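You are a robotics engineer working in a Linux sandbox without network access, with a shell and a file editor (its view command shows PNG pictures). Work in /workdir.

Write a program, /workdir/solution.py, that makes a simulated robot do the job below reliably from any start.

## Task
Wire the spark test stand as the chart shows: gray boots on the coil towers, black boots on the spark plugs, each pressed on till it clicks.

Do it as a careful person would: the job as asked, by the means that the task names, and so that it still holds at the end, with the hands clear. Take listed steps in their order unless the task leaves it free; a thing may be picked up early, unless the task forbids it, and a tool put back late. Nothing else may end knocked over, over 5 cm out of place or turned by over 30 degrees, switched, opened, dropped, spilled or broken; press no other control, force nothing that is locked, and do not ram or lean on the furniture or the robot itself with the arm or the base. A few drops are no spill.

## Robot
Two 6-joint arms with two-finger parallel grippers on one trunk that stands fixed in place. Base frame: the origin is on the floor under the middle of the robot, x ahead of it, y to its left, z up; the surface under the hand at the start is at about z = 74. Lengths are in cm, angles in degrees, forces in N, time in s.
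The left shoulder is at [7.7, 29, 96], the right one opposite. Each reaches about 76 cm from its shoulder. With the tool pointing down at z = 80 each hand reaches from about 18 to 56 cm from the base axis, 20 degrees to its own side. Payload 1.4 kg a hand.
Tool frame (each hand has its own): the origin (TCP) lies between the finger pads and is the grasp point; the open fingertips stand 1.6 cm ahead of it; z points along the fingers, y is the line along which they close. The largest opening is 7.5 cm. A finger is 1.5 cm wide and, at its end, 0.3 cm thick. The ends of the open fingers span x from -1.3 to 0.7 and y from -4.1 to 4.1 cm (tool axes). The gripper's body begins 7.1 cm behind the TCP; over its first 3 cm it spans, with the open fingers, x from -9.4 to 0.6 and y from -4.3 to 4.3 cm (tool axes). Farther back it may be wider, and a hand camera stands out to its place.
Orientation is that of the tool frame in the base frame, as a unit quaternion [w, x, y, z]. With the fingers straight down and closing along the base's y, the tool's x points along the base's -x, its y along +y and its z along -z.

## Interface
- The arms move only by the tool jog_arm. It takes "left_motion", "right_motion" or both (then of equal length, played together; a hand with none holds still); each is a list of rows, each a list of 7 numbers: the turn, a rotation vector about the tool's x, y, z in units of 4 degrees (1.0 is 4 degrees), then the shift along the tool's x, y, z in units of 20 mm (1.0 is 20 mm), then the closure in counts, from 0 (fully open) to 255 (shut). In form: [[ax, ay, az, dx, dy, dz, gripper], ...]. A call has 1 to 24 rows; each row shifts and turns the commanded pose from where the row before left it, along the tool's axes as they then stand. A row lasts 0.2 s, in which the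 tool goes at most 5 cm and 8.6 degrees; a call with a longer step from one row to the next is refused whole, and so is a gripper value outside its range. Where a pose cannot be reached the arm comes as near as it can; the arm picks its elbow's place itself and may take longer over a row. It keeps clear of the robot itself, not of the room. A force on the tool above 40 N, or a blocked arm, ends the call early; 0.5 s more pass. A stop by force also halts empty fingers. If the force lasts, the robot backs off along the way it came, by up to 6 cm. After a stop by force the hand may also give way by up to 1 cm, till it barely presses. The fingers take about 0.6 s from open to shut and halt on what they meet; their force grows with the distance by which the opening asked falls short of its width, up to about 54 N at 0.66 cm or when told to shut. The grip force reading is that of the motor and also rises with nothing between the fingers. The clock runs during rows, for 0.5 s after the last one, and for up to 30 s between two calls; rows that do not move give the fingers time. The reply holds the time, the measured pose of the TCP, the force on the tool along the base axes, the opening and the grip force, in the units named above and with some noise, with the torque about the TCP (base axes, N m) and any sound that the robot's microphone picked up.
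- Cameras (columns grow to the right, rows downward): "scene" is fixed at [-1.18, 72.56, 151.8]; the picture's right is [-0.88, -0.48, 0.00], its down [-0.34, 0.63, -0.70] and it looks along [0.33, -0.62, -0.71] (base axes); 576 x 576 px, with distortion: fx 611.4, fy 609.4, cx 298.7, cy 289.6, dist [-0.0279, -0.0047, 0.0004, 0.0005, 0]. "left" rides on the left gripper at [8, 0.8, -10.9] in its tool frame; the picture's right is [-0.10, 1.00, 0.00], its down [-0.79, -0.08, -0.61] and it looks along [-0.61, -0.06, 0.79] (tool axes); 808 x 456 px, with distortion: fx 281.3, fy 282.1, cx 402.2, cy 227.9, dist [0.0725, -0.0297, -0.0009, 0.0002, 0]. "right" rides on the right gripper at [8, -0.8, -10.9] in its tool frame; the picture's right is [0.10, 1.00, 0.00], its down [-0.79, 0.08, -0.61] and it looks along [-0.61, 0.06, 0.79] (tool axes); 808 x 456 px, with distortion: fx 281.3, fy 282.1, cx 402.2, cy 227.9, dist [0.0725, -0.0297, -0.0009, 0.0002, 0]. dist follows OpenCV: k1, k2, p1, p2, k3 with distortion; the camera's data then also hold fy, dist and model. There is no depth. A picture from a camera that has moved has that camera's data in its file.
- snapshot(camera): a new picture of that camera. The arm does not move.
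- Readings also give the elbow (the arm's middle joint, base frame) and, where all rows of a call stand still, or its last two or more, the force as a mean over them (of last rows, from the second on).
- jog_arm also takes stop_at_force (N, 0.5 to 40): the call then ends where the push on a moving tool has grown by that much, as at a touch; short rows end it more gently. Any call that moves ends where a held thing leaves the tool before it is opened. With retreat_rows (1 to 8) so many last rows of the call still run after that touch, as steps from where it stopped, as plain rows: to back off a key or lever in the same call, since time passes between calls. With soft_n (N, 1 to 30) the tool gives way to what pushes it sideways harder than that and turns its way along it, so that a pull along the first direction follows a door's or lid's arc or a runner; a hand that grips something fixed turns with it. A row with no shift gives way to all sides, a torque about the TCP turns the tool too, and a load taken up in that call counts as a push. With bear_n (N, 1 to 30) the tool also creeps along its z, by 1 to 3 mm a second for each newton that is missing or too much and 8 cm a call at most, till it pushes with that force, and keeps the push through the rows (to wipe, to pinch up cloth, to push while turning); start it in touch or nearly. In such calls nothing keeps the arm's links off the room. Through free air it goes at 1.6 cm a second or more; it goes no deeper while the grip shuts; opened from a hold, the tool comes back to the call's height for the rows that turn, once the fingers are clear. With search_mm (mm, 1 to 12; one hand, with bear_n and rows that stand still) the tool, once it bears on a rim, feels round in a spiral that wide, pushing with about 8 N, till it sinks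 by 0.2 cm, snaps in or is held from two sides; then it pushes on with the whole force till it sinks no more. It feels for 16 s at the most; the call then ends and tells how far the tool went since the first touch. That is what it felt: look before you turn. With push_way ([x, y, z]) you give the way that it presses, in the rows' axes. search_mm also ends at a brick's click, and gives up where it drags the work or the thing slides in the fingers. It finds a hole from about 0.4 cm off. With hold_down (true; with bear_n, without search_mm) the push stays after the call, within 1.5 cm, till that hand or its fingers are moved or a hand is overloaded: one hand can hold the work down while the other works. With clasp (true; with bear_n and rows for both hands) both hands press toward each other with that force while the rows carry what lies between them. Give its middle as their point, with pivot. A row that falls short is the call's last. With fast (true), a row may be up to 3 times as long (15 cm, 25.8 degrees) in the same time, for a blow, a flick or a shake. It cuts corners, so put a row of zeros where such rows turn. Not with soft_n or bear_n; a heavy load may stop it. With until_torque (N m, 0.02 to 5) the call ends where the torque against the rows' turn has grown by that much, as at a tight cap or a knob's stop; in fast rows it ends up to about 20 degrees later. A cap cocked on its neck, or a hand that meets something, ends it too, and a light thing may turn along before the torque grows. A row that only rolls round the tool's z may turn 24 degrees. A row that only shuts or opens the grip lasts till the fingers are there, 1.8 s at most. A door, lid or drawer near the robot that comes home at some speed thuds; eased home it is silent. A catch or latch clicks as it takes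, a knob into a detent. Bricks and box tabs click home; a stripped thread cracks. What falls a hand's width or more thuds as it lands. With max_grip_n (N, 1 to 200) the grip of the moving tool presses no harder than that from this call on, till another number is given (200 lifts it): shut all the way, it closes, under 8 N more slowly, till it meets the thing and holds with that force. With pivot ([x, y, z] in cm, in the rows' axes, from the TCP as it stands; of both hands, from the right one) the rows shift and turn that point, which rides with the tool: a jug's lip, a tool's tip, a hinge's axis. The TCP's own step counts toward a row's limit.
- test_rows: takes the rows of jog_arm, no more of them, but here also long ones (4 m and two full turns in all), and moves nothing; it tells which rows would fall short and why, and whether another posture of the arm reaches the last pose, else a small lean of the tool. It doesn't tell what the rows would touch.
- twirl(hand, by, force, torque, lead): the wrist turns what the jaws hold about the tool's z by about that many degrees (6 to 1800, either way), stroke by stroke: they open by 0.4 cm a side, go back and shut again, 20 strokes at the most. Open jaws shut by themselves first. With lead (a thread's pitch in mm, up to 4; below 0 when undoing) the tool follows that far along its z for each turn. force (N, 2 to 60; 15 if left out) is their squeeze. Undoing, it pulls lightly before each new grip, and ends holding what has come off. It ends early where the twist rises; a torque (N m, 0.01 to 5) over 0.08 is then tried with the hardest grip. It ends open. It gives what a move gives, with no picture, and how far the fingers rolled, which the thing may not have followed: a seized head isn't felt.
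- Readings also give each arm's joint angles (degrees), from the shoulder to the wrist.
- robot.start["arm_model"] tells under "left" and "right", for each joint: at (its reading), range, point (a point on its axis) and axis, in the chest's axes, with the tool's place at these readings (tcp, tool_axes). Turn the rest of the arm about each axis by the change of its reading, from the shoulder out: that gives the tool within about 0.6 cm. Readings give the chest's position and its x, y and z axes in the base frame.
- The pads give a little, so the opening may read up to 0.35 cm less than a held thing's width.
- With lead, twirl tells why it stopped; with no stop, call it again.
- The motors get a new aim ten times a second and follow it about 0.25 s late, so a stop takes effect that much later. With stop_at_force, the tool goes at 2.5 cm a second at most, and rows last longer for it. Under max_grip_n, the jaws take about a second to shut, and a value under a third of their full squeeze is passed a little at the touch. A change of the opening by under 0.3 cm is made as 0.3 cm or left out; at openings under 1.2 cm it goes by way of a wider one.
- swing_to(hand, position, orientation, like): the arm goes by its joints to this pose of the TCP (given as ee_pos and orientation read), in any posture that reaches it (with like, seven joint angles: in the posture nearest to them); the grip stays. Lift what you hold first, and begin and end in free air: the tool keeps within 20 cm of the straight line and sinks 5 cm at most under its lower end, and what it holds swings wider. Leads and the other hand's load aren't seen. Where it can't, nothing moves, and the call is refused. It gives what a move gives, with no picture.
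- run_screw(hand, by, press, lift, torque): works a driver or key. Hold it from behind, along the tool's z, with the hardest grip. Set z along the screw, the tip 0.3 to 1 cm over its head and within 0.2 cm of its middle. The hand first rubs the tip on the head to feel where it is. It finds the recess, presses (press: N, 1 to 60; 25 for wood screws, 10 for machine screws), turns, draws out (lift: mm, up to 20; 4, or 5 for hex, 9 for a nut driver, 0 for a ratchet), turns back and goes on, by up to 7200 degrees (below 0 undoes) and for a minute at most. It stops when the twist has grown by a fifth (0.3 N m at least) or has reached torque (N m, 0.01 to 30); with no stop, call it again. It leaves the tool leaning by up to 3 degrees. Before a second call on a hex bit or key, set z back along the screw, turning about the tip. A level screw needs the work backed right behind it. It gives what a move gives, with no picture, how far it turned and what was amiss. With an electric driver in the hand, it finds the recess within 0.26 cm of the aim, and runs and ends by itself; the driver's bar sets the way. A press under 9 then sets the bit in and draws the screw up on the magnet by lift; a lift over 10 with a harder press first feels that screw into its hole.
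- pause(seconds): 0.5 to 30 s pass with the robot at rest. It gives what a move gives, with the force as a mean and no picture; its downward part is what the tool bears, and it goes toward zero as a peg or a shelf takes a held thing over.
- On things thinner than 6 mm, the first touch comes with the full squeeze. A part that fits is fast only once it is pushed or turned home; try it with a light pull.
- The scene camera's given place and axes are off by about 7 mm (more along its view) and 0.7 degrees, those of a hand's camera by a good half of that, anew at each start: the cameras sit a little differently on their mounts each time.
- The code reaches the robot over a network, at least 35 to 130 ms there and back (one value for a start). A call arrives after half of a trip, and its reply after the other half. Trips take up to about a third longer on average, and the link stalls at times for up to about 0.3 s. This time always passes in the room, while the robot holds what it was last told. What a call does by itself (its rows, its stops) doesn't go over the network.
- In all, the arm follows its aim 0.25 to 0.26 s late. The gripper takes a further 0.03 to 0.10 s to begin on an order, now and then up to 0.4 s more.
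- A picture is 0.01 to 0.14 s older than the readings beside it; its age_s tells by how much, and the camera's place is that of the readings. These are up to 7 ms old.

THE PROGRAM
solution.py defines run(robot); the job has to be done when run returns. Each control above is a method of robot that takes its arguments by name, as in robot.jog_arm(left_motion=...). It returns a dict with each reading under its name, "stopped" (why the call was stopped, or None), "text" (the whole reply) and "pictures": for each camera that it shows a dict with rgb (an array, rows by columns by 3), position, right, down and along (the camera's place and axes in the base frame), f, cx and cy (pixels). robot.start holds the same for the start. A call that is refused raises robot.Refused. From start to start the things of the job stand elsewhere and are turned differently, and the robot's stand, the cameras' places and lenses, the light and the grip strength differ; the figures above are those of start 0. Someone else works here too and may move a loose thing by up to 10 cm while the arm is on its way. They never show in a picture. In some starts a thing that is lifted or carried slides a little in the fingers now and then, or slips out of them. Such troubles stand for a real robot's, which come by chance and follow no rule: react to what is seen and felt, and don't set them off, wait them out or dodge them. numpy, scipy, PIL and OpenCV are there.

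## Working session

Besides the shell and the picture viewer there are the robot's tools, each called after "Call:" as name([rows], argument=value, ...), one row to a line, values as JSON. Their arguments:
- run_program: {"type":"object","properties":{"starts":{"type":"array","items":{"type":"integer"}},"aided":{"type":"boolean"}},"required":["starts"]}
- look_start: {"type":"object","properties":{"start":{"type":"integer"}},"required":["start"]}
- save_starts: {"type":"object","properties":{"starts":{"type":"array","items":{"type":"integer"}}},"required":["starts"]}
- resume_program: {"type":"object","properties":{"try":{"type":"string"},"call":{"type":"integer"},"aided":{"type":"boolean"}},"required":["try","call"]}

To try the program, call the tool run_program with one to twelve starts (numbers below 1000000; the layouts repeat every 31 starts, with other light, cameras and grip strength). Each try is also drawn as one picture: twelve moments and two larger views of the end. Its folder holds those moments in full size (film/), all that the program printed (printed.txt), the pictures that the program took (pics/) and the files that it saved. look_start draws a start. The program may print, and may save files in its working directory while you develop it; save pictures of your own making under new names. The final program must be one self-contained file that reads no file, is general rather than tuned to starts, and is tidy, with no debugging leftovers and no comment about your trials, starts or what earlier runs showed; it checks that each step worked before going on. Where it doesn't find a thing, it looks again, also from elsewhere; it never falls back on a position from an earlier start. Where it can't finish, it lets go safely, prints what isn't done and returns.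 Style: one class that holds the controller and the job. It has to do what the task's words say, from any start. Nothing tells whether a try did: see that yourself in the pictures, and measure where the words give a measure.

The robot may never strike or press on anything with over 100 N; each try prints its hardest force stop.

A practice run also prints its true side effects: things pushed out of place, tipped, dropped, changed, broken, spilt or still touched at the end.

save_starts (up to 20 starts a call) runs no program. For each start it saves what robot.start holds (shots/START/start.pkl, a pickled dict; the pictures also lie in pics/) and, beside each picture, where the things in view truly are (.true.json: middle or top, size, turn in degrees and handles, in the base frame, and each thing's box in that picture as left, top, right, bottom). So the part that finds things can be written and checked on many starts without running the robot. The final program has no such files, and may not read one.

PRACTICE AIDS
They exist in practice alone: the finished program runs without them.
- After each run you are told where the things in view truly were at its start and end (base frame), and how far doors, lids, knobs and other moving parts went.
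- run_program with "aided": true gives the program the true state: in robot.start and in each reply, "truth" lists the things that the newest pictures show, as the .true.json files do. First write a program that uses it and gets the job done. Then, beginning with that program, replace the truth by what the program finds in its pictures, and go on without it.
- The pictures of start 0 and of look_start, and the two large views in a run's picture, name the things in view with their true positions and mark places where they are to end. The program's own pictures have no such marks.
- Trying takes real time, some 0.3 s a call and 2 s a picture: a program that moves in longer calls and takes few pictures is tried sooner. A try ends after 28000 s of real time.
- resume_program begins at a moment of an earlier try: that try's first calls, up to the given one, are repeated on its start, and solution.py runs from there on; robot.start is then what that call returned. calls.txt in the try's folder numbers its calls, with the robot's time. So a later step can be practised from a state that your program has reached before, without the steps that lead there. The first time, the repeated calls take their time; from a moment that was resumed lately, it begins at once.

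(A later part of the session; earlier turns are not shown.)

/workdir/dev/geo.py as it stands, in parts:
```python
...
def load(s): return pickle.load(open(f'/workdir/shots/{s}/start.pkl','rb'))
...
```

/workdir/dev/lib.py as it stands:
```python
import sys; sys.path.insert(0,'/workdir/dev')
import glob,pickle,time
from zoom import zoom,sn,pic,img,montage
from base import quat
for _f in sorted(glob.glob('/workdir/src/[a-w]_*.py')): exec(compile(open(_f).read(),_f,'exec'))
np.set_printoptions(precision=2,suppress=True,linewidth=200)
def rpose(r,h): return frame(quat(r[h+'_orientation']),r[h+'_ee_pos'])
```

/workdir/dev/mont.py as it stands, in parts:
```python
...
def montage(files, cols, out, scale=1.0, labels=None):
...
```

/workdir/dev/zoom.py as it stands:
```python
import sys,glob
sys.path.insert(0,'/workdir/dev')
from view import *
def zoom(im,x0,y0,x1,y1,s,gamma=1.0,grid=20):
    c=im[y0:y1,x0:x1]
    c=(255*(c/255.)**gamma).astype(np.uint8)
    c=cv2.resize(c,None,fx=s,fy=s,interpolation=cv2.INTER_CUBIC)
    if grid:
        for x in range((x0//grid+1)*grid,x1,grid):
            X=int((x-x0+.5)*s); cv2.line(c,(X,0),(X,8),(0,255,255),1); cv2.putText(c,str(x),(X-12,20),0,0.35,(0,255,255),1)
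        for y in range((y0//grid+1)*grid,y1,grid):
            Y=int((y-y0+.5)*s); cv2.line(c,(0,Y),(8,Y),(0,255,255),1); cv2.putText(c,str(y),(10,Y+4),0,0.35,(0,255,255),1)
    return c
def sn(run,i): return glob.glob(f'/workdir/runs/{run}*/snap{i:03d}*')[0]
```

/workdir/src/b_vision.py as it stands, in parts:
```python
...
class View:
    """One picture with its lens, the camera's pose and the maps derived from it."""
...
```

Call:
run_program(starts=[0,2,3,5,6,7,9,10])

```text
start 0: the program ran to its end; ended at 14 s after 18 calls; force stops 0; side effects: none; picture: runs/011_start0/film.png
truly, at the start (base frame, cm): red ignition lead middle [35.6, 47.1, 74.8]; gray boot middle [29.0, 37.8, 75.0], turned 159.0 degrees; black boot middle [41.0, 36.8, 75.0], turned -153.0 degrees; red ignition lead middle [23.7, -25.0, 74.5]; gray boot middle [28.2, -15.9, 75.0], turned -18.0 degrees; black boot middle [31.8, -18.2, 74.9], turned 16.0 degrees; red ignition lead middle [33.8, 34.5, 74.5]; gray boot middle [29.6, 25.3, 75.0], turned 8.0 degrees; black boot middle [33.9, 23.9, 74.9], turned 2.0 degrees; red ignition lead middle [34.1, -30.3, 74.8]; gray boot middle [34.5, -20.2, 75.1], turned -85.0 degrees; black boot middle [30.1, -20.6, 76.1], turned -91.0 degrees; red ignition lead middle [42.6, 41.7, 74.5]; gray boot middle [45.4, 32.1, 75.1], turned 102.0 degrees; black boot middle [49.4, 33.7, 74.9], turned -158.0 degrees; red ignition lead middle [44.9, -23.4, 74.5]
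truly, at the end (base frame, cm): red ignition lead middle [35.6, 47.1, 74.8]; gray boot middle [29.0, 37.8, 75.0], turned 159.0 degrees; black boot middle [41.0, 36.8, 75.0], turned -153.0 degrees; red ignition lead middle [23.7, -25.0, 74.5]; gray boot middle [28.2, -15.9, 75.0], turned -18.0 degrees; black boot middle [31.8, -18.2, 74.9], turned 16.0 degrees; red ignition lead middle [33.8, 34.5, 74.5]; gray boot middle [29.6, 25.3, 75.0], turned 8.0 degrees; black boot middle [33.9, 23.9, 74.9], turned 2.0 degrees; red ignition lead middle [34.1, -30.3, 74.8]; gray boot middle [34.5, -20.2, 75.1], turned -85.0 degrees; black boot middle [30.1, -20.6, 76.1], turned -91.0 degrees; red ignition lead middle [42.6, 41.7, 74.5]; gray boot middle [45.4, 32.1, 75.1], turned 102.0 degrees; black boot middle [49.4, 33.7, 74.9], turned -158.0 degrees; red ignition lead middle [44.9, -23.4, 74.5]
t=2.2 left at [24.87 14.75 95.97] err [-0.13 -0.25 -0.03] rot [-0.4  0.1 -0.2] F [2.2, -1.6, 0.5] gap 0.0 41.3 q [38.8, -9.9, 0.0, 117.2, 60.7, 98.9, 37.8] None []
t=2.2 right at [ 24.81 -14.87  95.82] err [-0.19  0.13 -0.18] rot [-0.1 -0.1 -0.2] F [-2.3, -2.5, -1.4] gap 0.0 39.3 q [39.0, -10.0, 0.0, 117.7, 60.5, 99.5, 38.2] None []
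t=4.0 left at [25.05 29.88 95.99] err [ 0.05 -0.12 -0.01] rot [-0.2 -0.1  0. ] F [-2.2, 0.5, 0.2] gap 3.4 0.1 q [2.4, -3.7, 0.0, 113.8, 74.7, 90.4, -7.6] None []
t=4.0 right at [ 24.76 -30.09  95.92] err [-0.24 -0.09 -0.08] rot [-0.  -0.1  0.1] F [-1.3, -0.4, -1.3] gap 3.4 0.0 q [2.2, -4.1, 0.0, 114.4, 74.7, 90.7, -7.8] None []
t=7.1 left at [42.   42.09 94.99] err [ 0.    0.09 -0.01] rot [0.1 0.  0.2] F [-2.5, -0.5, -1.6] gap 0.0 41.7 q [-14.2, 22.5, 0.0, 83.6, 75.1, 85.2, -104.1] None []
t=7.1 right at [ 41.92 -41.94  95.12] err [-0.08  0.06  0.12] rot [-0.3 -0.3 -0.3] F [-3.8, 1.3, -1.5] gap 0.0 41.3 q [-13.9, 21.9, 0.0, 84.2, 74.7, 85.4, -103.7] None []
t=8.9 left at [51.06 35.96 92.34] err [ 0.06 -0.04  0.34] rot [ 0.  -0.1 -0.4] F [6.9, 2.1, 1.5] gap 0.0 41.4 q [-9.4, 40.3, 0.0, 62.0, 72.2, 70.7, -73.8] None []
t=8.9 right at [ 51.15 -35.98  92.05] err [0.15 0.02 0.05] rot [-0.1 -0.4  0.2] F [-3.6, 1.5, -1.2] gap 0.0 42.2 q [-9.4, 40.2, 0.0, 62.8, 71.2, 70.8, -73.6] None []
t=10.9 left at [32.07 26.03 87.92] err [ 0.07  0.03 -0.08] rot [ 0.  -0.2  0.2] F [3.2, 0.7, 0.6] gap 3.4 0.1 q [0.2, -7.0, 0.0, 135.6, 35.0, 64.4, -56.0] None []
t=10.9 right at [ 31.89 -26.21  87.83] err [-0.11 -0.21 -0.17] rot [ 0.   0.2 -0.1] F [2.6, -1.1, 1.3] gap 3.4 0.1 q [-0.3, -7.0, 0.0, 135.7, 35.5, 64.3, -56.5] None []
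t=13.6 left at [23.92 12.9  90.06] err [-0.08 -0.1   0.06] rot [-0.1 -0.3 -0.1] F [-2.1, 1.9, -1.3] gap 1.89 0.1 q [37.0, -31.9, 0.0, 153.0, 20.3, 90.5, 43.5] None []
t=13.6 right at [ 24.1  -13.12  90.07] err [ 0.1  -0.12  0.07] rot [0.1 0.2 0.2] F [1.9, 1.0, 1.7] gap 1.89 0.1 q [35.9, -31.5, 0.0, 152.8, 20.5, 89.7, 42.7] None []
real 1798194737.402141 1798194771.6155689 2

start 2: the program ran to its end; ended at 14 s after 18 calls; force stops 0; side effects: none; picture: runs/011_start2/film.png
truly, at the start (base frame, cm): red ignition lead middle [36.8, 38.7, 74.5]; gray boot middle [34.7, 28.8, 75.0], turned 7.0 degrees; black boot middle [39.1, 28.4, 74.9], turned 10.0 degrees; red ignition lead middle [36.6, -25.0, 74.5]; gray boot middle [32.1, -16.0, 75.0], turned 29.0 degrees; black boot middle [36.2, -14.4, 74.9], turned 51.0 degrees; red ignition lead middle [33.3, 26.5, 75.0]; gray boot middle [29.9, 16.9, 75.1], turned 149.0 degrees; black boot middle [34.3, 16.2, 74.9], turned 166.0 degrees; red ignition lead middle [48.8, -32.8, 75.1]; gray boot middle [41.8, -25.6, 75.2], turned -63.0 degrees; black boot middle [44.3, -23.3, 75.0], turned -54.0 degrees; red ignition lead middle [56.2, 39.4, 74.5]; gray boot middle [49.7, 31.6, 75.0], turned -2.0 degrees; black boot middle [53.4, 29.2, 74.9], turned 79.0 degrees; red ignition lead middle [56.2, -21.1, 74.7]
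truly, at the end (base frame, cm): red ignition lead middle [36.8, 38.7, 74.5]; gray boot middle [34.7, 28.8, 75.0], turned 7.0 degrees; black boot middle [39.1, 28.4, 74.9], turned 10.0 degrees; red ignition lead middle [36.6, -25.0, 74.5]; gray boot middle [32.1, -16.0, 75.0], turned 29.0 degrees; black boot middle [36.2, -14.4, 74.9], turned 51.0 degrees; red ignition lead middle [33.3, 26.5, 75.0]; gray boot middle [29.9, 16.9, 75.1], turned 149.0 degrees; black boot middle [34.3, 16.2, 74.9], turned 166.0 degrees; red ignition lead middle [48.8, -32.8, 75.1]; gray boot middle [41.8, -25.6, 75.2], turned -63.0 degrees; black boot middle [44.3, -23.3, 75.0], turned -54.0 degrees; red ignition lead middle [56.2, 39.4, 74.5]; gray boot middle [49.7, 31.6, 75.0], turned -2.0 degrees; black boot middle [53.4, 29.2, 74.9], turned 79.0 degrees; red ignition lead middle [56.2, -21.1, 74.7]
t=1.2 left at [24.91 15.12 96.18] err [-0.09  0.12  0.18] rot [-0.3  0.1 -0.2] F [2.0, -2.6, 2.1] gap 0.0 38.5 q [38.2, -10.3, 0.0, 117.2, 61.2, 98.9, 37.1] None []
t=1.2 right at [ 25.21 -14.93  95.99] err [ 0.21  0.07 -0.01] rot [-0.   0.1  0.3] F [1.9, 2.1, 1.5] gap 0.0 33.0 q [38.2, -9.4, 0.0, 116.7, 60.8, 99.2, 36.9] None []
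t=3.1 left at [25.13 29.79 95.99] err [ 0.13 -0.21 -0.01] rot [ 0.  -0.2  0.4] F [0.9, 0.0, 0.6] gap 3.4 0.0 q [2.8, -3.5, 0.0, 113.6, 74.6, 90.7, -6.8] None []
t=3.1 right at [ 24.87 -30.07  96.06] err [-0.13 -0.07  0.06] rot [-0.   0.1 -0.2] F [-2.8, 0.0, -0.3] gap 3.4 0.1 q [2.2, -3.9, 0.0, 113.8, 75.0, 90.7, -7.5] None []
t=6.4 left at [41.96 42.14 95.1 ] err [-0.04  0.14  0.1 ] rot [ 0.2 -0.2  0.3] F [-3.5, -1.8, -1.5] gap 0.0 38.7 q [-14.3, 22.2, 0.0, 83.8, 75.0, 85.3, -104.1] None []
t=6.4 right at [ 41.95 -41.96  95.11] err [-0.05  0.04  0.11] rot [ 0.  -0.1 -0.3] F [-5.8, 1.3, -1.7] gap 0.0 38.5 q [-14.1, 22.2, 0.0, 83.9, 75.0, 85.1, -103.9] None []
t=8.3 left at [50.86 36.03 91.97] err [-0.14  0.03 -0.03] rot [ 0.2  0.  -0.2] F [-4.7, -1.3, -0.5] gap 0.0 38.6 q [-9.5, 39.7, 0.0, 63.7, 71.0, 70.9, -73.8] None []
t=8.3 right at [ 50.93 -35.98  91.91] err [-0.07  0.02 -0.09] rot [-0.3 -0.   0.2] F [-5.4, 0.6, -1.8] gap 0.0 38.5 q [-9.3, 39.9, 0.0, 63.5, 71.0, 71.1, -73.6] None []
t=10.4 left at [31.97 26.04 88.02] err [-0.03  0.04  0.02] rot [ 0.   0.2 -0. ] F [2.1, 0.7, -1.1] gap 3.4 0.0 q [0.2, -7.0, 0.0, 135.3, 35.7, 64.4, -56.2] None []
t=10.4 right at [ 31.84 -25.8   87.97] err [-0.16  0.2  -0.03] rot [-0.2  0.3  0.4] F [2.8, -0.8, -0.7] gap 3.4 0.0 q [0.8, -7.2, 0.0, 135.6, 35.5, 64.7, -55.8] None []
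t=13.3 left at [24.08 13.01 89.96] err [ 0.08  0.01 -0.04] rot [-0.1 -0.2  0. ] F [1.2, -0.1, -1.6] gap 1.9 0.1 q [36.3, -31.6, 0.0, 153.1, 19.9, 90.1, 43.1] None []
t=13.3 right at [ 24.01 -13.08  90.  ] err [ 0.01 -0.08  0.  ] rot [0.1 0.2 0.2] F [3.4, 1.4, 1.0] gap 1.9 0.0 q [36.0, -31.7, 0.0, 153.0, 20.3, 89.7, 42.9] None []
real 1798194681.5352275 1798194731.8688705 2

start 3: the program ran to its end; ended at 14 s after 18 calls; force stops 0; side effects: none; picture: runs/011_start3/film.png
truly, at the start (base frame, cm): red ignition lead middle [22.9, 21.6, 74.5]; gray boot middle [18.2, 12.7, 75.0], turned 11.0 degrees; black boot middle [22.3, 11.0, 74.9], turned 163.0 degrees; red ignition lead middle [32.1, -48.2, 74.5]; gray boot middle [24.2, -42.1, 75.0], turned 44.0 degrees; black boot middle [27.5, -38.5, 74.9], turned 55.0 degrees; red ignition lead middle [26.6, 12.2, 74.5]; gray boot middle [24.8, 2.1, 75.1], turned 51.0 degrees; black boot middle [29.3, 2.2, 74.9], turned 136.0 degrees; red ignition lead middle [41.6, -43.1, 74.9]; gray boot middle [36.2, -35.1, 75.0], turned -140.0 degrees; black boot middle [37.8, -33.6, 74.9], turned -144.0 degrees; red ignition lead middle [54.5, 17.3, 74.5]; gray boot middle [49.8, 8.4, 75.0], turned 46.0 degrees; black boot middle [53.9, 6.7, 74.9], turned -10.0 degrees; red ignition lead middle [51.3, -39.2, 74.5]
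truly, at the end (base frame, cm): red ignition lead middle [22.9, 21.6, 74.5]; gray boot middle [18.2, 12.7, 75.0], turned 11.0 degrees; black boot middle [22.3, 11.0, 74.9], turned 163.0 degrees; red ignition lead middle [32.1, -48.2, 74.5]; gray boot middle [24.2, -42.1, 75.0], turned 44.0 degrees; black boot middle [27.5, -38.5, 74.9], turned 55.0 degrees; red ignition lead middle [26.6, 12.2, 74.5]; gray boot middle [24.8, 2.1, 75.1], turned 51.0 degrees; black boot middle [29.3, 2.2, 74.9], turned 136.0 degrees; red ignition lead middle [41.6, -43.1, 74.9]; gray boot middle [36.2, -35.1, 75.0], turned -140.0 degrees; black boot middle [37.8, -33.6, 74.9], turned -144.0 degrees; red ignition lead middle [54.5, 17.3, 74.5]; gray boot middle [49.8, 8.4, 75.0], turned 46.0 degrees; black boot middle [53.9, 6.7, 74.9], turned -10.0 degrees; red ignition lead middle [51.3, -39.2, 74.5]
t=1.6 left at [25.08 14.81 96.23] err [ 0.08 -0.19  0.23] rot [-0.2 -0.1  0.1] F [0.8, -1.5, -1.1] gap 0.0 42.7 q [38.5, -9.7, 0.0, 116.5, 61.1, 99.1, 37.5] None []
t=1.6 right at [ 25.17 -14.96  96.01] err [0.17 0.04 0.01] rot [0.1 0.3 0.2] F [1.7, 2.0, 1.8] gap 0.0 43.3 q [38.0, -9.4, 0.0, 116.8, 60.8, 98.9, 36.9] None []
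t=3.5 left at [25.31 30.21 95.88] err [ 0.31  0.21 -0.12] rot [ 0.  -0.3  0.2] F [-2.2, 0.4, -0.5] gap 3.4 0.0 q [1.8, -3.2, 0.0, 113.6, 74.3, 90.7, -7.9] None []
t=3.5 right at [ 24.94 -30.13  95.87] err [-0.06 -0.13 -0.13] rot [-0.2 -0.2  0. ] F [-1.9, -0.1, 0.2] gap 3.4 0.2 q [2.1, -3.9, 0.0, 114.2, 74.4, 90.8, -7.9] None []
t=6.7 left at [41.85 42.02 94.95] err [-0.15  0.02 -0.05] rot [ 0.2 -0.2  0.3] F [-2.3, -1.9, -0.8] gap 0.0 44.2 q [-14.2, 21.9, 0.0, 84.5, 74.5, 85.3, -103.9] None []
t=6.7 right at [ 42.05 -42.04  95.04] err [ 0.05 -0.04  0.04] rot [-0.2 -0.4 -0.3] F [-3.0, 1.1, -0.7] gap 0.0 44.2 q [-14.2, 22.2, 0.0, 84.1, 74.6, 85.2, -104.0] None []
t=8.6 left at [50.98 36.03 91.95] err [-0.02  0.03 -0.05] rot [0.1 0.1 0. ] F [-6.6, -1.2, -1.4] gap 0.0 43.5 q [-9.4, 40.1, 0.0, 63.1, 71.3, 71.0, -73.5] None []
t=8.6 right at [ 51.18 -36.1   92.23] err [ 0.18 -0.1   0.23] rot [-0.2  0.1  0.1] F [-10.0, 1.2, -1.2] gap 0.0 43.3 q [-9.4, 40.7, 0.0, 61.5, 72.3, 71.1, -73.6] None []
t=10.6 left at [32.1  26.14 88.41] err [0.1  0.14 0.41] rot [0.  0.  0.1] F [0.4, -0.2, 0.7] gap 3.4 0.1 q [-0.1, -7.2, 0.0, 134.5, 36.6, 64.3, -56.3] None []
t=10.6 right at [ 32.27 -25.94  87.76] err [ 0.27  0.06 -0.24] rot [-0.3  0.4  0.1] F [-0.8, 1.2, -0.2] gap 3.4 0.1 q [0.6, -5.9, 0.0, 134.9, 35.1, 64.7, -55.9] None []
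t=13.5 left at [23.83 13.04 89.92] err [-0.17  0.04 -0.08] rot [ 0.1  0.2 -0. ] F [-1.2, 0.2, 0.2] gap 1.9 0.1 q [36.7, -31.8, 0.0, 153.1, 20.6, 90.2, 43.4] None []
t=13.5 right at [ 23.99 -13.03  90.01] err [-0.01 -0.03  0.01] rot [ 0.1 -0.   0. ] F [0.7, 2.0, 0.9] gap 1.9 0.1 q [36.3, -31.7, 0.0, 153.0, 20.3, 89.9, 43.0] None []
real 1798194734.6905186 1798194768.101289 2

start 5: the program ran to its end; ended at 13 s after 18 calls; force stops 0; side effects: none; picture: runs/011_start5/film.png
truly, at the start (base frame, cm): red ignition lead middle [32.3, 19.7, 74.7]; gray boot middle [25.6, 11.8, 75.0], turned -20.0 degrees; black boot middle [29.5, 9.8, 74.9], turned -11.0 degrees; red ignition lead middle [33.2, -31.2, 74.5]; gray boot middle [28.3, -22.3, 75.0], turned 34.0 degrees; black boot middle [32.4, -20.6, 74.9], turned 41.0 degrees; red ignition lead middle [34.4, 27.9, 74.5]; gray boot middle [28.1, 20.0, 75.0], turned 0.0 degrees; black boot middle [31.9, 17.6, 74.9], turned 80.0 degrees; red ignition lead middle [41.4, -36.5, 74.5]; gray boot middle [38.1, -27.0, 75.0], turned 24.0 degrees; black boot middle [42.4, -26.0, 74.9], turned 32.0 degrees; red ignition lead middle [59.0, 24.6, 76.1]; gray boot middle [52.9, 16.8, 75.0], turned -13.0 degrees; black boot middle [57.0, 14.5, 74.9], turned -2.0 degrees; red ignition lead middle [48.4, -35.3, 74.5]
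truly, at the end (base frame, cm): red ignition lead middle [32.3, 19.7, 74.7]; gray boot middle [25.6, 11.8, 75.0], turned -20.0 degrees; black boot middle [29.5, 9.8, 74.9], turned -11.0 degrees; red ignition lead middle [33.2, -31.2, 74.5]; gray boot middle [28.3, -22.3, 75.0], turned 34.0 degrees; black boot middle [32.4, -20.6, 74.9], turned 41.0 degrees; red ignition lead middle [34.4, 27.9, 74.5]; gray boot middle [28.1, 20.0, 75.0], turned 0.0 degrees; black boot middle [31.9, 17.6, 74.9], turned 80.0 degrees; red ignition lead middle [41.4, -36.5, 74.5]; gray boot middle [38.1, -27.0, 75.0], turned 24.0 degrees; black boot middle [42.4, -26.0, 74.9], turned 32.0 degrees; red ignition lead middle [59.0, 24.6, 76.1]; gray boot middle [52.9, 16.8, 75.0], turned -13.0 degrees; black boot middle [57.0, 14.5, 74.9], turned -2.0 degrees; red ignition lead middle [48.4, -35.3, 74.5]
t=1.4 left at [25.   15.12 95.88] err [ 0.    0.12 -0.12] rot [-0.2 -0.1  0.1] F [2.6, -2.8, 1.5] gap 0.0 41.5 q [38.0, -10.1, 0.0, 117.7, 60.4, 99.0, 37.2] None []
t=1.4 right at [ 25.04 -14.82  96.05] err [0.04 0.18 0.05] rot [0.2 0.1 0.1] F [-0.2, 0.6, 0.6] gap 0.0 41.4 q [38.5, -9.7, 0.0, 116.9, 60.8, 99.0, 37.4] None []
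t=3.2 left at [24.93 30.13 96.08] err [-0.07  0.13  0.08] rot [-0.1 -0.2  0.4] F [-2.2, 0.7, -1.0] gap 3.41 0.0 q [1.9, -3.9, 0.0, 113.8, 74.9, 90.6, -7.7] None []
t=3.2 right at [ 25.07 -30.07  95.84] err [ 0.07 -0.07 -0.16] rot [ 0.1 -0.4 -0.2] F [-0.2, 0.2, 0.0] gap 3.41 0.0 q [2.1, -3.8, 0.0, 114.1, 74.2, 90.6, -7.6] None []
t=6.3 left at [41.95 42.08 95.02] err [-0.05  0.08  0.02] rot [-0.  -0.2  0.2] F [-4.6, -0.8, -1.1] gap 0.0 41.8 q [-14.3, 22.3, 0.0, 83.9, 74.9, 85.2, -104.1] None []
t=6.3 right at [ 41.98 -42.13  94.94] err [-0.02 -0.13 -0.06] rot [-0.1 -0.2 -0.1] F [-3.8, 1.5, -1.5] gap 0.0 41.2 q [-14.3, 22.3, 0.0, 84.0, 74.7, 85.2, -104.3] None []
t=8.1 left at [50.79 36.1  91.99] err [-0.21  0.1  -0.01] rot [ 0.1  0.2 -0.3] F [-3.8, -1.1, -1.4] gap 0.0 41.3 q [-9.6, 39.9, 0.0, 63.3, 71.5, 70.9, -73.9] None []
t=8.1 right at [ 50.8  -36.11  92.12] err [-0.2  -0.11  0.12] rot [-0.2  0.1 -0. ] F [-4.6, 0.3, -0.3] gap 0.0 41.8 q [-9.6, 39.6, 0.0, 63.5, 71.3, 70.9, -73.6] None []
t=10.0 left at [32.06 26.   88.1 ] err [0.06 0.   0.1 ] rot [ 0.3 -0.  -0. ] F [2.9, 0.3, 0.8] gap 3.41 0.1 q [0.5, -7.1, 0.0, 135.2, 35.6, 64.8, -55.9] None []
t=10.0 right at [ 31.92 -26.13  87.97] err [-0.08 -0.13 -0.03] rot [-0.2 -0.   0.2] F [3.1, -1.4, 0.3] gap 3.41 0.2 q [0.1, -7.1, 0.0, 135.5, 35.7, 64.5, -56.5] None []
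t=12.8 left at [24.08 12.97 90.02] err [ 0.08 -0.03  0.02] rot [ 0.2 -0.3 -0. ] F [-0.4, -0.4, -0.1] gap 1.89 0.2 q [36.6, -31.5, 0.0, 152.9, 20.2, 90.3, 43.1] None []
t=12.8 right at [ 24.07 -13.12  90.13] err [ 0.07 -0.12  0.13] rot [-0.   0.   0.1] F [-0.1, -0.5, 0.0] gap 1.89 0.1 q [35.9, -31.8, 0.0, 152.8, 20.7, 89.7, 42.8] None []
real 1798194679.648336 1798194725.151818 2

start 6: the program ran to its end; ended at 15 s after 18 calls; force stops 0; side effects: none; picture: runs/011_start6/film.png
truly, at the start (base frame, cm): red ignition lead middle [26.2, 24.0, 74.5]; gray boot middle [27.8, 14.1, 75.0], turned -160.0 degrees; black boot middle [32.1, 15.3, 74.9], turned -160.0 degrees; red ignition lead middle [38.5, -30.2, 74.5]; gray boot middle [31.9, -22.5, 75.0], turned 46.0 degrees; black boot middle [35.5, -20.0, 74.9], turned 64.0 degrees; red ignition lead middle [43.8, 32.1, 74.5]; gray boot middle [40.6, 22.6, 75.0], turned 20.0 degrees; black boot middle [44.9, 21.6, 74.9], turned 100.0 degrees; red ignition lead middle [46.7, -41.2, 74.5]; gray boot middle [44.3, -31.6, 75.0], turned 4.0 degrees; black boot middle [47.5, -30.6, 74.9], turned 107.0 degrees; red ignition lead middle [53.5, 27.7, 74.5]; gray boot middle [51.4, 17.8, 75.0], turned 26.0 degrees; black boot middle [55.8, 17.3, 74.9], turned 107.0 degrees; red ignition lead middle [60.2, -33.6, 74.5]
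truly, at the end (base frame, cm): red ignition lead middle [26.2, 24.0, 74.5]; gray boot middle [27.8, 14.1, 75.0], turned -160.0 degrees; black boot middle [32.1, 15.3, 74.9], turned -160.0 degrees; red ignition lead middle [38.5, -30.2, 74.5]; gray boot middle [31.9, -22.5, 75.0], turned 46.0 degrees; black boot middle [35.5, -20.0, 74.9], turned 64.0 degrees; red ignition lead middle [43.8, 32.1, 74.5]; gray boot middle [40.6, 22.6, 75.0], turned 20.0 degrees; black boot middle [44.9, 21.6, 74.9], turned 100.0 degrees; red ignition lead middle [46.7, -41.2, 74.5]; gray boot middle [44.3, -31.6, 75.0], turned 4.0 degrees; black boot middle [47.5, -30.6, 74.9], turned 107.0 degrees; red ignition lead middle [53.5, 27.7, 74.5]; gray boot middle [51.4, 17.8, 75.0], turned 26.0 degrees; black boot middle [55.8, 17.3, 74.9], turned 107.0 degrees; red ignition lead middle [60.2, -33.6, 74.5]
t=2.2 left at [24.74 14.92 95.89] err [-0.26 -0.08 -0.11] rot [-0.1  0.2 -0.2] F [0.6, -0.3, -0.1] gap 0.0 37.7 q [38.7, -10.1, 0.0, 117.6, 60.7, 99.0, 37.5] None []
t=2.2 right at [ 25.08 -14.96  95.98] err [ 0.08  0.04 -0.02] rot [0.2 0.1 0.5] F [2.1, 0.7, 0.8] gap 0.0 37.1 q [38.2, -9.7, 0.0, 117.1, 60.7, 98.9, 36.9] None []
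t=4.1 left at [24.88 29.96 95.89] err [-0.12 -0.04 -0.11] rot [ 0.  -0.2  0.1] F [-3.4, -0.1, -0.7] gap 3.39 0.1 q [2.5, -4.0, 0.0, 114.4, 74.4, 90.7, -7.3] None []
t=4.1 right at [ 24.99 -29.93  96.04] err [-0.01  0.07  0.04] rot [-0.1 -0.1 -0.2] F [-2.9, -0.5, -1.2] gap 3.39 0.0 q [2.5, -3.7, 0.0, 113.7, 74.9, 90.7, -7.3] None []
t=7.3 left at [41.97 42.02 94.93] err [-0.03  0.02 -0.07] rot [0.2 0.1 0.2] F [-2.9, -0.2, -0.6] gap 0.0 42.0 q [-14.1, 22.4, 0.0, 83.9, 74.9, 85.4, -103.9] None []
t=7.3 right at [ 42.   -42.02  95.04] err [ 0.   -0.02  0.04] rot [-0.2 -0.1 -0.4] F [-4.0, 1.4, -1.2] gap 0.0 42.6 q [-14.1, 22.3, 0.0, 83.8, 74.9, 85.3, -103.7] None []
t=9.2 left at [50.89 35.97 91.95] err [-0.11 -0.03 -0.05] rot [ 0.1  0.  -0.1] F [-7.8, -2.5, -1.7] gap 0.0 42.1 q [-9.5, 39.8, 0.0, 63.6, 71.0, 70.7, -73.6] None []
t=9.2 right at [ 50.99 -36.08  92.06] err [-0.01 -0.08  0.06] rot [-0.3  0.1  0.2] F [-3.4, 0.1, -0.3] gap 0.0 41.9 q [-9.5, 40.2, 0.0, 62.6, 71.8, 71.0, -73.9] None []
t=11.3 left at [31.93 25.92 87.92] err [-0.07 -0.08 -0.08] rot [ 0.2 -0.1  0.1] F [2.0, 0.5, -0.9] gap 3.39 0.0 q [0.5, -7.2, 0.0, 135.7, 35.1, 64.6, -55.8] None []
t=11.3 right at [ 32.19 -26.01  87.98] err [ 0.19 -0.01 -0.02] rot [-0.1 -0.2 -0. ] F [3.2, 0.1, 0.0] gap 3.39 0.1 q [0.3, -6.8, 0.0, 135.2, 35.2, 64.6, -56.0] None []
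t=14.1 left at [23.97 12.98 89.97] err [-0.03 -0.02 -0.03] rot [-0.1  0.  -0.2] F [-1.4, 2.0, -0.5] gap 1.91 0.0 q [36.5, -31.6, 0.0, 153.1, 20.2, 90.0, 43.1] None []
t=14.1 right at [ 24.01 -12.94  90.  ] err [0.01 0.06 0.  ] rot [-0.1 -0.3  0.2] F [0.8, 0.1, 0.7] gap 1.91 0.1 q [36.8, -31.7, 0.0, 153.0, 20.2, 90.6, 43.3] None []
real 1798194736.9765801 1798194773.7518082 2

start 7: the program ran to its end; ended at 14 s after 18 calls; force stops 0; side effects: none; picture: runs/011_start7/film.png
truly, at the start (base frame, cm): red ignition lead middle [39.3, 27.5, 75.1]; gray boot middle [33.9, 18.9, 75.1], turned 128.0 degrees; black boot middle [38.0, 17.1, 74.9], turned 146.0 degrees; red ignition lead middle [37.3, -23.2, 74.5]; gray boot middle [31.1, -15.7, 75.0], turned 52.0 degrees; black boot middle [34.4, -12.8, 74.9], turned 90.0 degrees; red ignition lead middle [39.8, 38.7, 74.5]; gray boot middle [40.7, 28.6, 75.1], turned 60.0 degrees; black boot middle [45.1, 29.5, 74.9], turned 106.0 degrees; red ignition lead middle [42.8, -36.6, 74.5]; gray boot middle [42.3, -26.6, 75.0], turned 165.0 degrees; black boot middle [46.7, -26.8, 74.9], turned 15.0 degrees; red ignition lead middle [48.0, 33.5, 74.5]; gray boot middle [50.9, 23.8, 75.0], turned 57.0 degrees; black boot middle [55.0, 25.5, 74.9], turned 75.0 degrees; red ignition lead middle [60.0, -28.5, 74.5]
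truly, at the end (base frame, cm): red ignition lead middle [39.3, 27.5, 75.1]; gray boot middle [33.9, 18.9, 75.1], turned 128.0 degrees; black boot middle [38.0, 17.1, 74.9], turned 146.0 degrees; red ignition lead middle [37.3, -23.2, 74.5]; gray boot middle [31.1, -15.7, 75.0], turned 52.0 degrees; black boot middle [34.4, -12.8, 74.9], turned 90.0 degrees; red ignition lead middle [39.8, 38.7, 74.5]; gray boot middle [40.7, 28.6, 75.1], turned 60.0 degrees; black boot middle [45.1, 29.5, 74.9], turned 106.0 degrees; red ignition lead middle [42.8, -36.6, 74.5]; gray boot middle [42.3, -26.6, 75.0], turned 165.0 degrees; black boot middle [46.7, -26.8, 74.9], turned 15.0 degrees; red ignition lead middle [48.0, 33.5, 74.5]; gray boot middle [50.9, 23.8, 75.0], turned 57.0 degrees; black boot middle [55.0, 25.5, 74.9], turned 75.0 degrees; red ignition lead middle [60.0, -28.5, 74.5]
t=1.2 left at [25.05 14.78 95.85] err [ 0.05 -0.22 -0.15] rot [-0.1  0.3  0.1] F [1.0, -1.6, 0.8] gap 0.0 41.4 q [38.5, -9.2, 0.0, 117.0, 60.6, 99.0, 37.7] None []
t=1.2 right at [ 24.78 -15.11  95.87] err [-0.22 -0.11 -0.13] rot [0.1 0.5 0.2] F [1.5, 1.8, 1.8] gap 0.0 39.5 q [38.2, -10.1, 0.0, 117.7, 60.8, 98.8, 37.0] None []
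t=3.1 left at [24.9  30.01 95.89] err [-0.1   0.01 -0.11] rot [-0.1 -0.3  0.1] F [2.8, 0.2, 0.4] gap 3.39 0.1 q [2.2, -4.1, 0.0, 114.4, 74.4, 90.6, -7.6] None []
t=3.1 right at [ 25.   -30.08  95.96] err [ 0.   -0.08 -0.04] rot [-0.1 -0.2  0. ] F [0.7, -0.3, 0.7] gap 3.39 0.0 q [2.3, -3.8, 0.0, 114.0, 74.6, 90.8, -7.7] None []
t=6.3 left at [41.99 42.05 95.  ] err [-0.01  0.05  0.  ] rot [-0.  -0.3  0. ] F [2.9, -0.2, 1.1] gap 0.0 41.1 q [-14.2, 22.2, 0.0, 84.0, 74.7, 85.1, -104.3] None []
t=6.3 right at [ 41.94 -41.9   94.88] err [-0.06  0.1  -0.12] rot [-0.3  0.2 -0.2] F [5.5, -2.2, 1.3] gap 0.0 41.9 q [-13.9, 22.2, 0.0, 84.3, 74.7, 85.4, -103.7] None []
t=8.4 left at [50.99 36.22 92.15] err [-0.01  0.22  0.15] rot [0.2 0.1 0. ] F [-4.2, -0.6, -1.7] gap 0.0 41.1 q [-9.7, 40.2, 0.0, 62.5, 71.8, 71.0, -73.8] None []
t=8.4 right at [ 51.02 -36.01  92.01] err [ 0.02 -0.01  0.01] rot [-0.2  0.1  0.1] F [-5.2, 0.2, -1.5] gap 0.0 41.7 q [-9.4, 40.2, 0.0, 62.8, 71.4, 70.9, -73.6] None []
t=10.5 left at [31.8  26.01 88.01] err [-0.2   0.01  0.01] rot [0.1 0.1 0. ] F [3.3, 0.3, 0.5] gap 3.39 0.0 q [0.3, -7.5, 0.0, 135.7, 35.6, 64.5, -56.1] None []
t=10.5 right at [ 32.19 -25.91  87.89] err [ 0.19  0.09 -0.11] rot [-0.1  0.2  0.3] F [2.7, 0.0, 0.7] gap 3.39 0.0 q [0.5, -6.3, 0.0, 134.9, 35.5, 64.5, -56.1] None []
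t=13.3 left at [23.95 13.   89.93] err [-0.05  0.   -0.07] rot [0.1 0.1 0.1] F [-1.8, 2.4, -1.1] gap 1.9 0.1 q [36.6, -31.6, 0.0, 153.1, 20.3, 90.2, 43.4] None []
t=13.3 right at [ 23.95 -12.96  90.02] err [-0.05  0.04  0.02] rot [ 0.2 -0.1  0.2] F [2.1, 0.3, 0.7] gap 1.9 0.2 q [36.5, -31.8, 0.0, 153.1, 20.2, 89.9, 43.2] None []
real 1798194678.8522882 1798194725.533488 2

start 9: the program ran to its end; ended at 14 s after 18 calls; force stops 0; side effects: none; picture: runs/011_start9/film.png
truly, at the start (base frame, cm): red ignition lead middle [33.1, 27.9, 74.5]; gray boot middle [35.1, 18.0, 75.0], turned 50.0 degrees; black boot middle [39.3, 19.4, 74.9], turned 130.0 degrees; red ignition lead middle [37.6, -30.6, 76.3]; gray boot middle [35.3, -21.2, 75.1], turned 11.0 degrees; black boot middle [37.1, -20.3, 75.4], turned 2.0 degrees; red ignition lead middle [50.5, 38.9, 74.5]; gray boot middle [47.1, 29.4, 75.0], turned 19.0 degrees; black boot middle [51.4, 28.4, 74.9], turned 100.0 degrees; red ignition lead middle [40.9, -23.0, 74.5]; gray boot middle [38.9, -13.0, 75.0], turned 32.0 degrees; black boot middle [43.3, -12.7, 74.9], turned 32.0 degrees; red ignition lead middle [61.7, 33.3, 74.5]; gray boot middle [60.8, 23.2, 75.0], turned 32.0 degrees; black boot middle [65.3, 23.3, 74.9], turned 117.0 degrees; red ignition lead middle [55.6, -28.8, 74.5]
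truly, at the end (base frame, cm): red ignition lead middle [33.1, 27.9, 74.5]; gray boot middle [35.1, 18.0, 75.0], turned 50.0 degrees; black boot middle [39.3, 19.4, 74.9], turned 130.0 degrees; red ignition lead middle [37.6, -30.6, 76.3]; gray boot middle [35.3, -21.2, 75.1], turned 11.0 degrees; black boot middle [37.1, -20.3, 75.4], turned 2.0 degrees; red ignition lead middle [50.5, 38.9, 74.5]; gray boot middle [47.1, 29.4, 75.0], turned 19.0 degrees; black boot middle [51.4, 28.4, 74.9], turned 100.0 degrees; red ignition lead middle [40.9, -23.0, 74.5]; gray boot middle [38.9, -13.0, 75.0], turned 32.0 degrees; black boot middle [43.3, -12.7, 74.9], turned 32.0 degrees; red ignition lead middle [61.7, 33.3, 74.5]; gray boot middle [60.8, 23.2, 75.0], turned 32.0 degrees; black boot middle [65.3, 23.3, 74.9], turned 117.0 degrees; red ignition lead middle [55.6, -28.8, 74.5]
t=2.4 left at [24.82 15.03 96.05] err [-0.18  0.03  0.05] rot [ 0.1  0.2 -0.2] F [-2.2, 1.4, -0.7] gap 0.0 44.7 q [38.5, -10.0, 0.0, 117.2, 61.2, 99.2, 37.4] None []
t=2.4 right at [ 24.85 -15.03  95.91] err [-0.15 -0.03 -0.09] rot [-0.   0.2  0.2] F [-1.4, -0.5, -0.5] gap 0.0 44.5 q [38.6, -10.0, 0.0, 117.6, 60.8, 99.2, 37.4] None []
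t=4.2 left at [24.88 29.97 96.07] err [-0.12 -0.03  0.07] rot [ 0.  -0.2  0.2] F [-2.5, -0.3, -2.0] gap 3.41 0.0 q [2.4, -4.1, 0.0, 114.0, 74.9, 90.7, -7.4] None []
t=4.2 right at [ 24.99 -30.01  96.03] err [-0.01 -0.01  0.03] rot [-0.  -0.1 -0.2] F [-4.6, 0.0, -2.6] gap 3.41 0.1 q [2.3, -3.7, 0.0, 113.7, 74.9, 90.7, -7.5] None []
t=7.3 left at [41.97 42.03 95.06] err [-0.03  0.03  0.06] rot [ 0.2 -0.1  0.2] F [-6.4, -2.3, -1.6] gap 0.0 44.7 q [-14.1, 22.3, 0.0, 83.8, 75.0, 85.3, -103.9] None []
t=7.3 right at [ 41.97 -42.01  95.06] err [-0.03 -0.01  0.06] rot [ 0.  -0.2 -0.1] F [-1.6, 1.1, 0.6] gap 0.0 45.1 q [-14.2, 22.2, 0.0, 84.0, 74.9, 85.1, -104.2] None []
t=9.1 left at [51.02 35.97 92.1 ] err [ 0.02 -0.03  0.1 ] rot [ 0.4 -0.3 -0. ] F [3.0, 0.9, 1.7] gap 0.0 44.8 q [-9.3, 39.7, 0.0, 63.4, 70.9, 71.1, -73.4] None []
t=9.1 right at [ 50.94 -35.93  91.98] err [-0.06  0.07 -0.02] rot [-0.   0.2 -0. ] F [6.9, -1.5, 0.9] gap 0.0 44.1 q [-9.4, 40.1, 0.0, 63.1, 71.4, 70.8, -73.5] None []
t=11.1 left at [32.06 26.05 88.03] err [0.06 0.05 0.03] rot [ 0.3  0.2 -0.4] F [2.3, 0.4, 0.5] gap 3.41 0.1 q [0.3, -6.7, 0.0, 134.9, 36.0, 64.5, -56.5] None []
t=11.1 right at [ 32.   -25.97  87.89] err [ 0.    0.03 -0.11] rot [-0.1  0.   0.2] F [3.4, 0.1, 1.1] gap 3.41 0.0 q [0.4, -7.0, 0.0, 135.6, 35.2, 64.5, -56.2] None []
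t=13.8 left at [23.98 12.99 90.01] err [-0.02 -0.01  0.01] rot [ 0.1 -0.1 -0.2] F [1.2, -1.3, 0.7] gap 1.89 0.1 q [36.5, -31.7, 0.0, 153.1, 20.3, 90.1, 43.0] None []
t=13.8 right at [ 24.02 -13.01  89.94] err [ 0.02 -0.01 -0.06] rot [0.  0.  0.3] F [0.7, 2.0, 0.7] gap 1.89 0.1 q [36.3, -31.5, 0.0, 153.0, 20.2, 89.8, 42.9] None []
real 1798194737.4391744 1798194771.959783 2

start 10: the program ran to its end; ended at 14 s after 18 calls; force stops 0; side effects: none; picture: runs/011_start10/film.png
truly, at the start (base frame, cm): red ignition lead middle [29.8, 29.2, 74.5]; gray boot middle [28.5, 19.2, 75.0], turned 31.0 degrees; black boot middle [32.9, 19.1, 74.9], turned 111.0 degrees; red ignition lead middle [32.6, -34.5, 74.5]; gray boot middle [26.3, -26.5, 75.0], turned 43.0 degrees; black boot middle [30.0, -24.2, 74.9], turned 51.0 degrees; red ignition lead middle [39.3, 41.9, 74.5]; gray boot middle [38.2, 31.8, 75.0], turned 32.0 degrees; black boot middle [42.6, 31.8, 74.9], turned 112.0 degrees; red ignition lead middle [35.3, -23.3, 74.5]; gray boot middle [28.6, -15.8, 75.0], turned 46.0 degrees; black boot middle [32.2, -13.2, 74.9], turned 54.0 degrees; red ignition lead middle [53.8, 28.8, 74.7]; gray boot middle [52.4, 18.9, 75.0], turned -175.0 degrees; black boot middle [56.5, 18.6, 74.9], turned -177.0 degrees; red ignition lead middle [53.9, -24.2, 74.5]
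truly, at the end (base frame, cm): red ignition lead middle [29.8, 29.2, 74.5]; gray boot middle [28.5, 19.2, 75.0], turned 31.0 degrees; black boot middle [32.9, 19.1, 74.9], turned 111.0 degrees; red ignition lead middle [32.6, -34.5, 74.5]; gray boot middle [26.3, -26.5, 75.0], turned 43.0 degrees; black boot middle [30.0, -24.2, 74.9], turned 51.0 degrees; red ignition lead middle [39.3, 41.9, 74.5]; gray boot middle [38.2, 31.8, 75.0], turned 32.0 degrees; black boot middle [42.6, 31.8, 74.9], turned 112.0 degrees; red ignition lead middle [35.3, -23.3, 74.5]; gray boot middle [28.6, -15.8, 75.0], turned 46.0 degrees; black boot middle [32.2, -13.2, 74.9], turned 54.0 degrees; red ignition lead middle [53.8, 28.8, 74.7]; gray boot middle [52.4, 18.9, 75.0], turned -175.0 degrees; black boot middle [56.5, 18.6, 74.9], turned -177.0 degrees; red ignition lead middle [53.9, -24.2, 74.5]
t=2.4 left at [24.97 15.01 96.09] err [-0.03  0.01  0.09] rot [0.1 0.3 0.1] F [-1.7, 0.6, -1.7] gap 0.0 43.7 q [38.3, -9.6, 0.0, 116.8, 61.3, 99.1, 37.4] None []
t=2.4 right at [ 24.82 -14.98  95.98] err [-0.18  0.02 -0.02] rot [ 0.2  0.2 -0.1] F [1.6, 0.4, 0.2] gap 0.0 43.6 q [38.4, -10.1, 0.0, 117.4, 60.9, 98.9, 37.5] None []
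t=4.2 left at [24.99 29.93 95.95] err [-0.01 -0.07 -0.05] rot [-0.1 -0.   0.1] F [-4.0, 0.2, -0.7] gap 3.41 0.0 q [2.4, -3.7, 0.0, 114.0, 74.6, 90.5, -7.4] None []
t=4.2 right at [ 24.92 -30.03  96.16] err [-0.08 -0.03  0.16] rot [-0.1 -0.1 -0.2] F [0.4, 1.0, -0.2] gap 3.41 0.1 q [2.2, -3.8, 0.0, 113.5, 75.2, 90.7, -7.5] None []
t=7.5 left at [42.01 41.99 94.92] err [ 0.01 -0.01 -0.08] rot [ 0.1 -0.  -0.1] F [-4.5, -0.7, -1.6] gap 0.0 43.0 q [-14.1, 22.4, 0.0, 83.9, 74.9, 85.3, -104.2] None []
t=7.5 right at [ 41.99 -42.05  94.97] err [-0.01 -0.05 -0.03] rot [-0.3 -0.2 -0.2] F [-2.3, 2.0, -1.0] gap 0.0 43.6 q [-14.1, 22.3, 0.0, 84.1, 74.7, 85.4, -103.9] None []
t=9.3 left at [51.06 35.98 92.11] err [ 0.06 -0.02  0.11] rot [-0.  -0.3  0. ] F [-5.6, -0.8, -1.2] gap 0.0 43.9 q [-9.5, 39.9, 0.0, 63.0, 71.2, 70.6, -73.6] None []
t=9.3 right at [ 50.94 -36.09  91.93] err [-0.06 -0.09 -0.07] rot [-0.2  0.2  0.1] F [-4.6, 0.7, -0.7] gap 0.0 43.2 q [-9.5, 40.3, 0.0, 62.8, 71.6, 71.0, -73.8] None []
t=11.3 left at [31.89 26.28 87.78] err [-0.11  0.28 -0.22] rot [0.2 0.2 0. ] F [2.3, 0.4, -0.1] gap 3.41 0.0 q [-0.4, -6.9, 0.0, 135.8, 35.4, 64.4, -56.7] None []
t=11.3 right at [ 31.98 -25.97  87.74] err [-0.02  0.03 -0.26] rot [-0.1  0.1  0.1] F [2.0, -0.2, -0.1] gap 3.41 0.0 q [0.4, -6.8, 0.0, 135.8, 34.8, 64.5, -56.0] None []
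t=14.1 left at [23.92 13.03 90.04] err [-0.08  0.03  0.04] rot [-0.2  0.1  0. ] F [0.9, -1.5, 1.3] gap 1.9 0.0 q [36.4, -31.9, 0.0, 153.1, 20.5, 90.0, 43.3] None []
t=14.1 right at [ 24.01 -13.01  89.99] err [ 0.01 -0.01 -0.01] rot [0.2 0.1 0.1] F [-2.8, -1.2, -1.6] gap 1.9 0.0 q [36.2, -31.6, 0.0, 153.1, 20.3, 89.8, 43.1] None []
real 1798194680.770402 1798194730.0861404 2
```

```bash
cd /workdir; tail -qn1 runs/01[1-9]*/printed.txt
```

```text
real 1798194737.402141 1798194771.6155689 2
real 1798194680.770402 1798194730.0861404 2
real 1798194681.5352275 1798194731.8688705 2
real 1798194734.6905186 1798194768.101289 2
real 1798194679.648336 1798194725.151818 2
real 1798194736.9765801 1798194773.7518082 2
real 1798194678.8522882 1798194725.533488 2
real 1798194737.4391744 1798194771.959783 2
```

```bash
cd /workdir/dev; cat >> lib.py <<'E'
def survey(s):
    out=[]
    for h,p,r in pickle.load(open(glob.glob(f'/workdir/runs/*_start{s}/survey.pkl')[0],'rb')):
        p['rgb']=cv2.imdecode(p['rgb'],1); out.append((h,p,r))
    return out
def bgr(v,s=1,g=.75): return cv2.resize((255*(v.rgb[...,::-1]/255.)**g).astype(np.uint8),None,fx=s,fy=s,interpolation=cv2.INTER_CUBIC)
def dots(im,px,s,col,r=1):
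    for u in px.reshape(-1,2):
        if abs(u).max()<5000: cv2.circle(im,tuple(np.rint((u+.5)*s-.5).astype(int)),r,col,-1)
def show(ims,cols=2,scale=1,labels=None): montage(ims,cols,'/workdir/dev/z.png',scale,labels)
E
cat mont.py; python3 - <<'E'
from lib import *
S=survey(3)+survey(9)
show([bgr(View(p)) for h,p,r in [S[i] for i in (0,1,2,3,4,5,6,7,8,10,12,15,16,18,19)]],3,0.8)
E
```

```text
import sys, numpy as np, cv2
def montage(files, cols, out, scale=1.0, labels=None):
    ims=[cv2.imread(f) if isinstance(f,str) else f for f in files]
    ims=[cv2.resize(i,None,fx=scale,fy=scale,interpolation=cv2.INTER_AREA if scale<1 else cv2.INTER_CUBIC) for i in ims]
    h=max(i.shape[0] for i in ims); w=max(i.shape[1] for i in ims)
    rows=(len(ims)+cols-1)//cols
    M=np.zeros((rows*h,cols*w,3),np.uint8)
    for k,i in enumerate(ims):
        if labels: cv2.putText(i,str(labels[k]),(4,18),0,0.6,(0,255,255),2)
        M[(k//cols)*h:(k//cols)*h+i.shape[0],(k%cols)*w:(k%cols)*w+i.shape[1]]=i
    cv2.imwrite(out,M)
```

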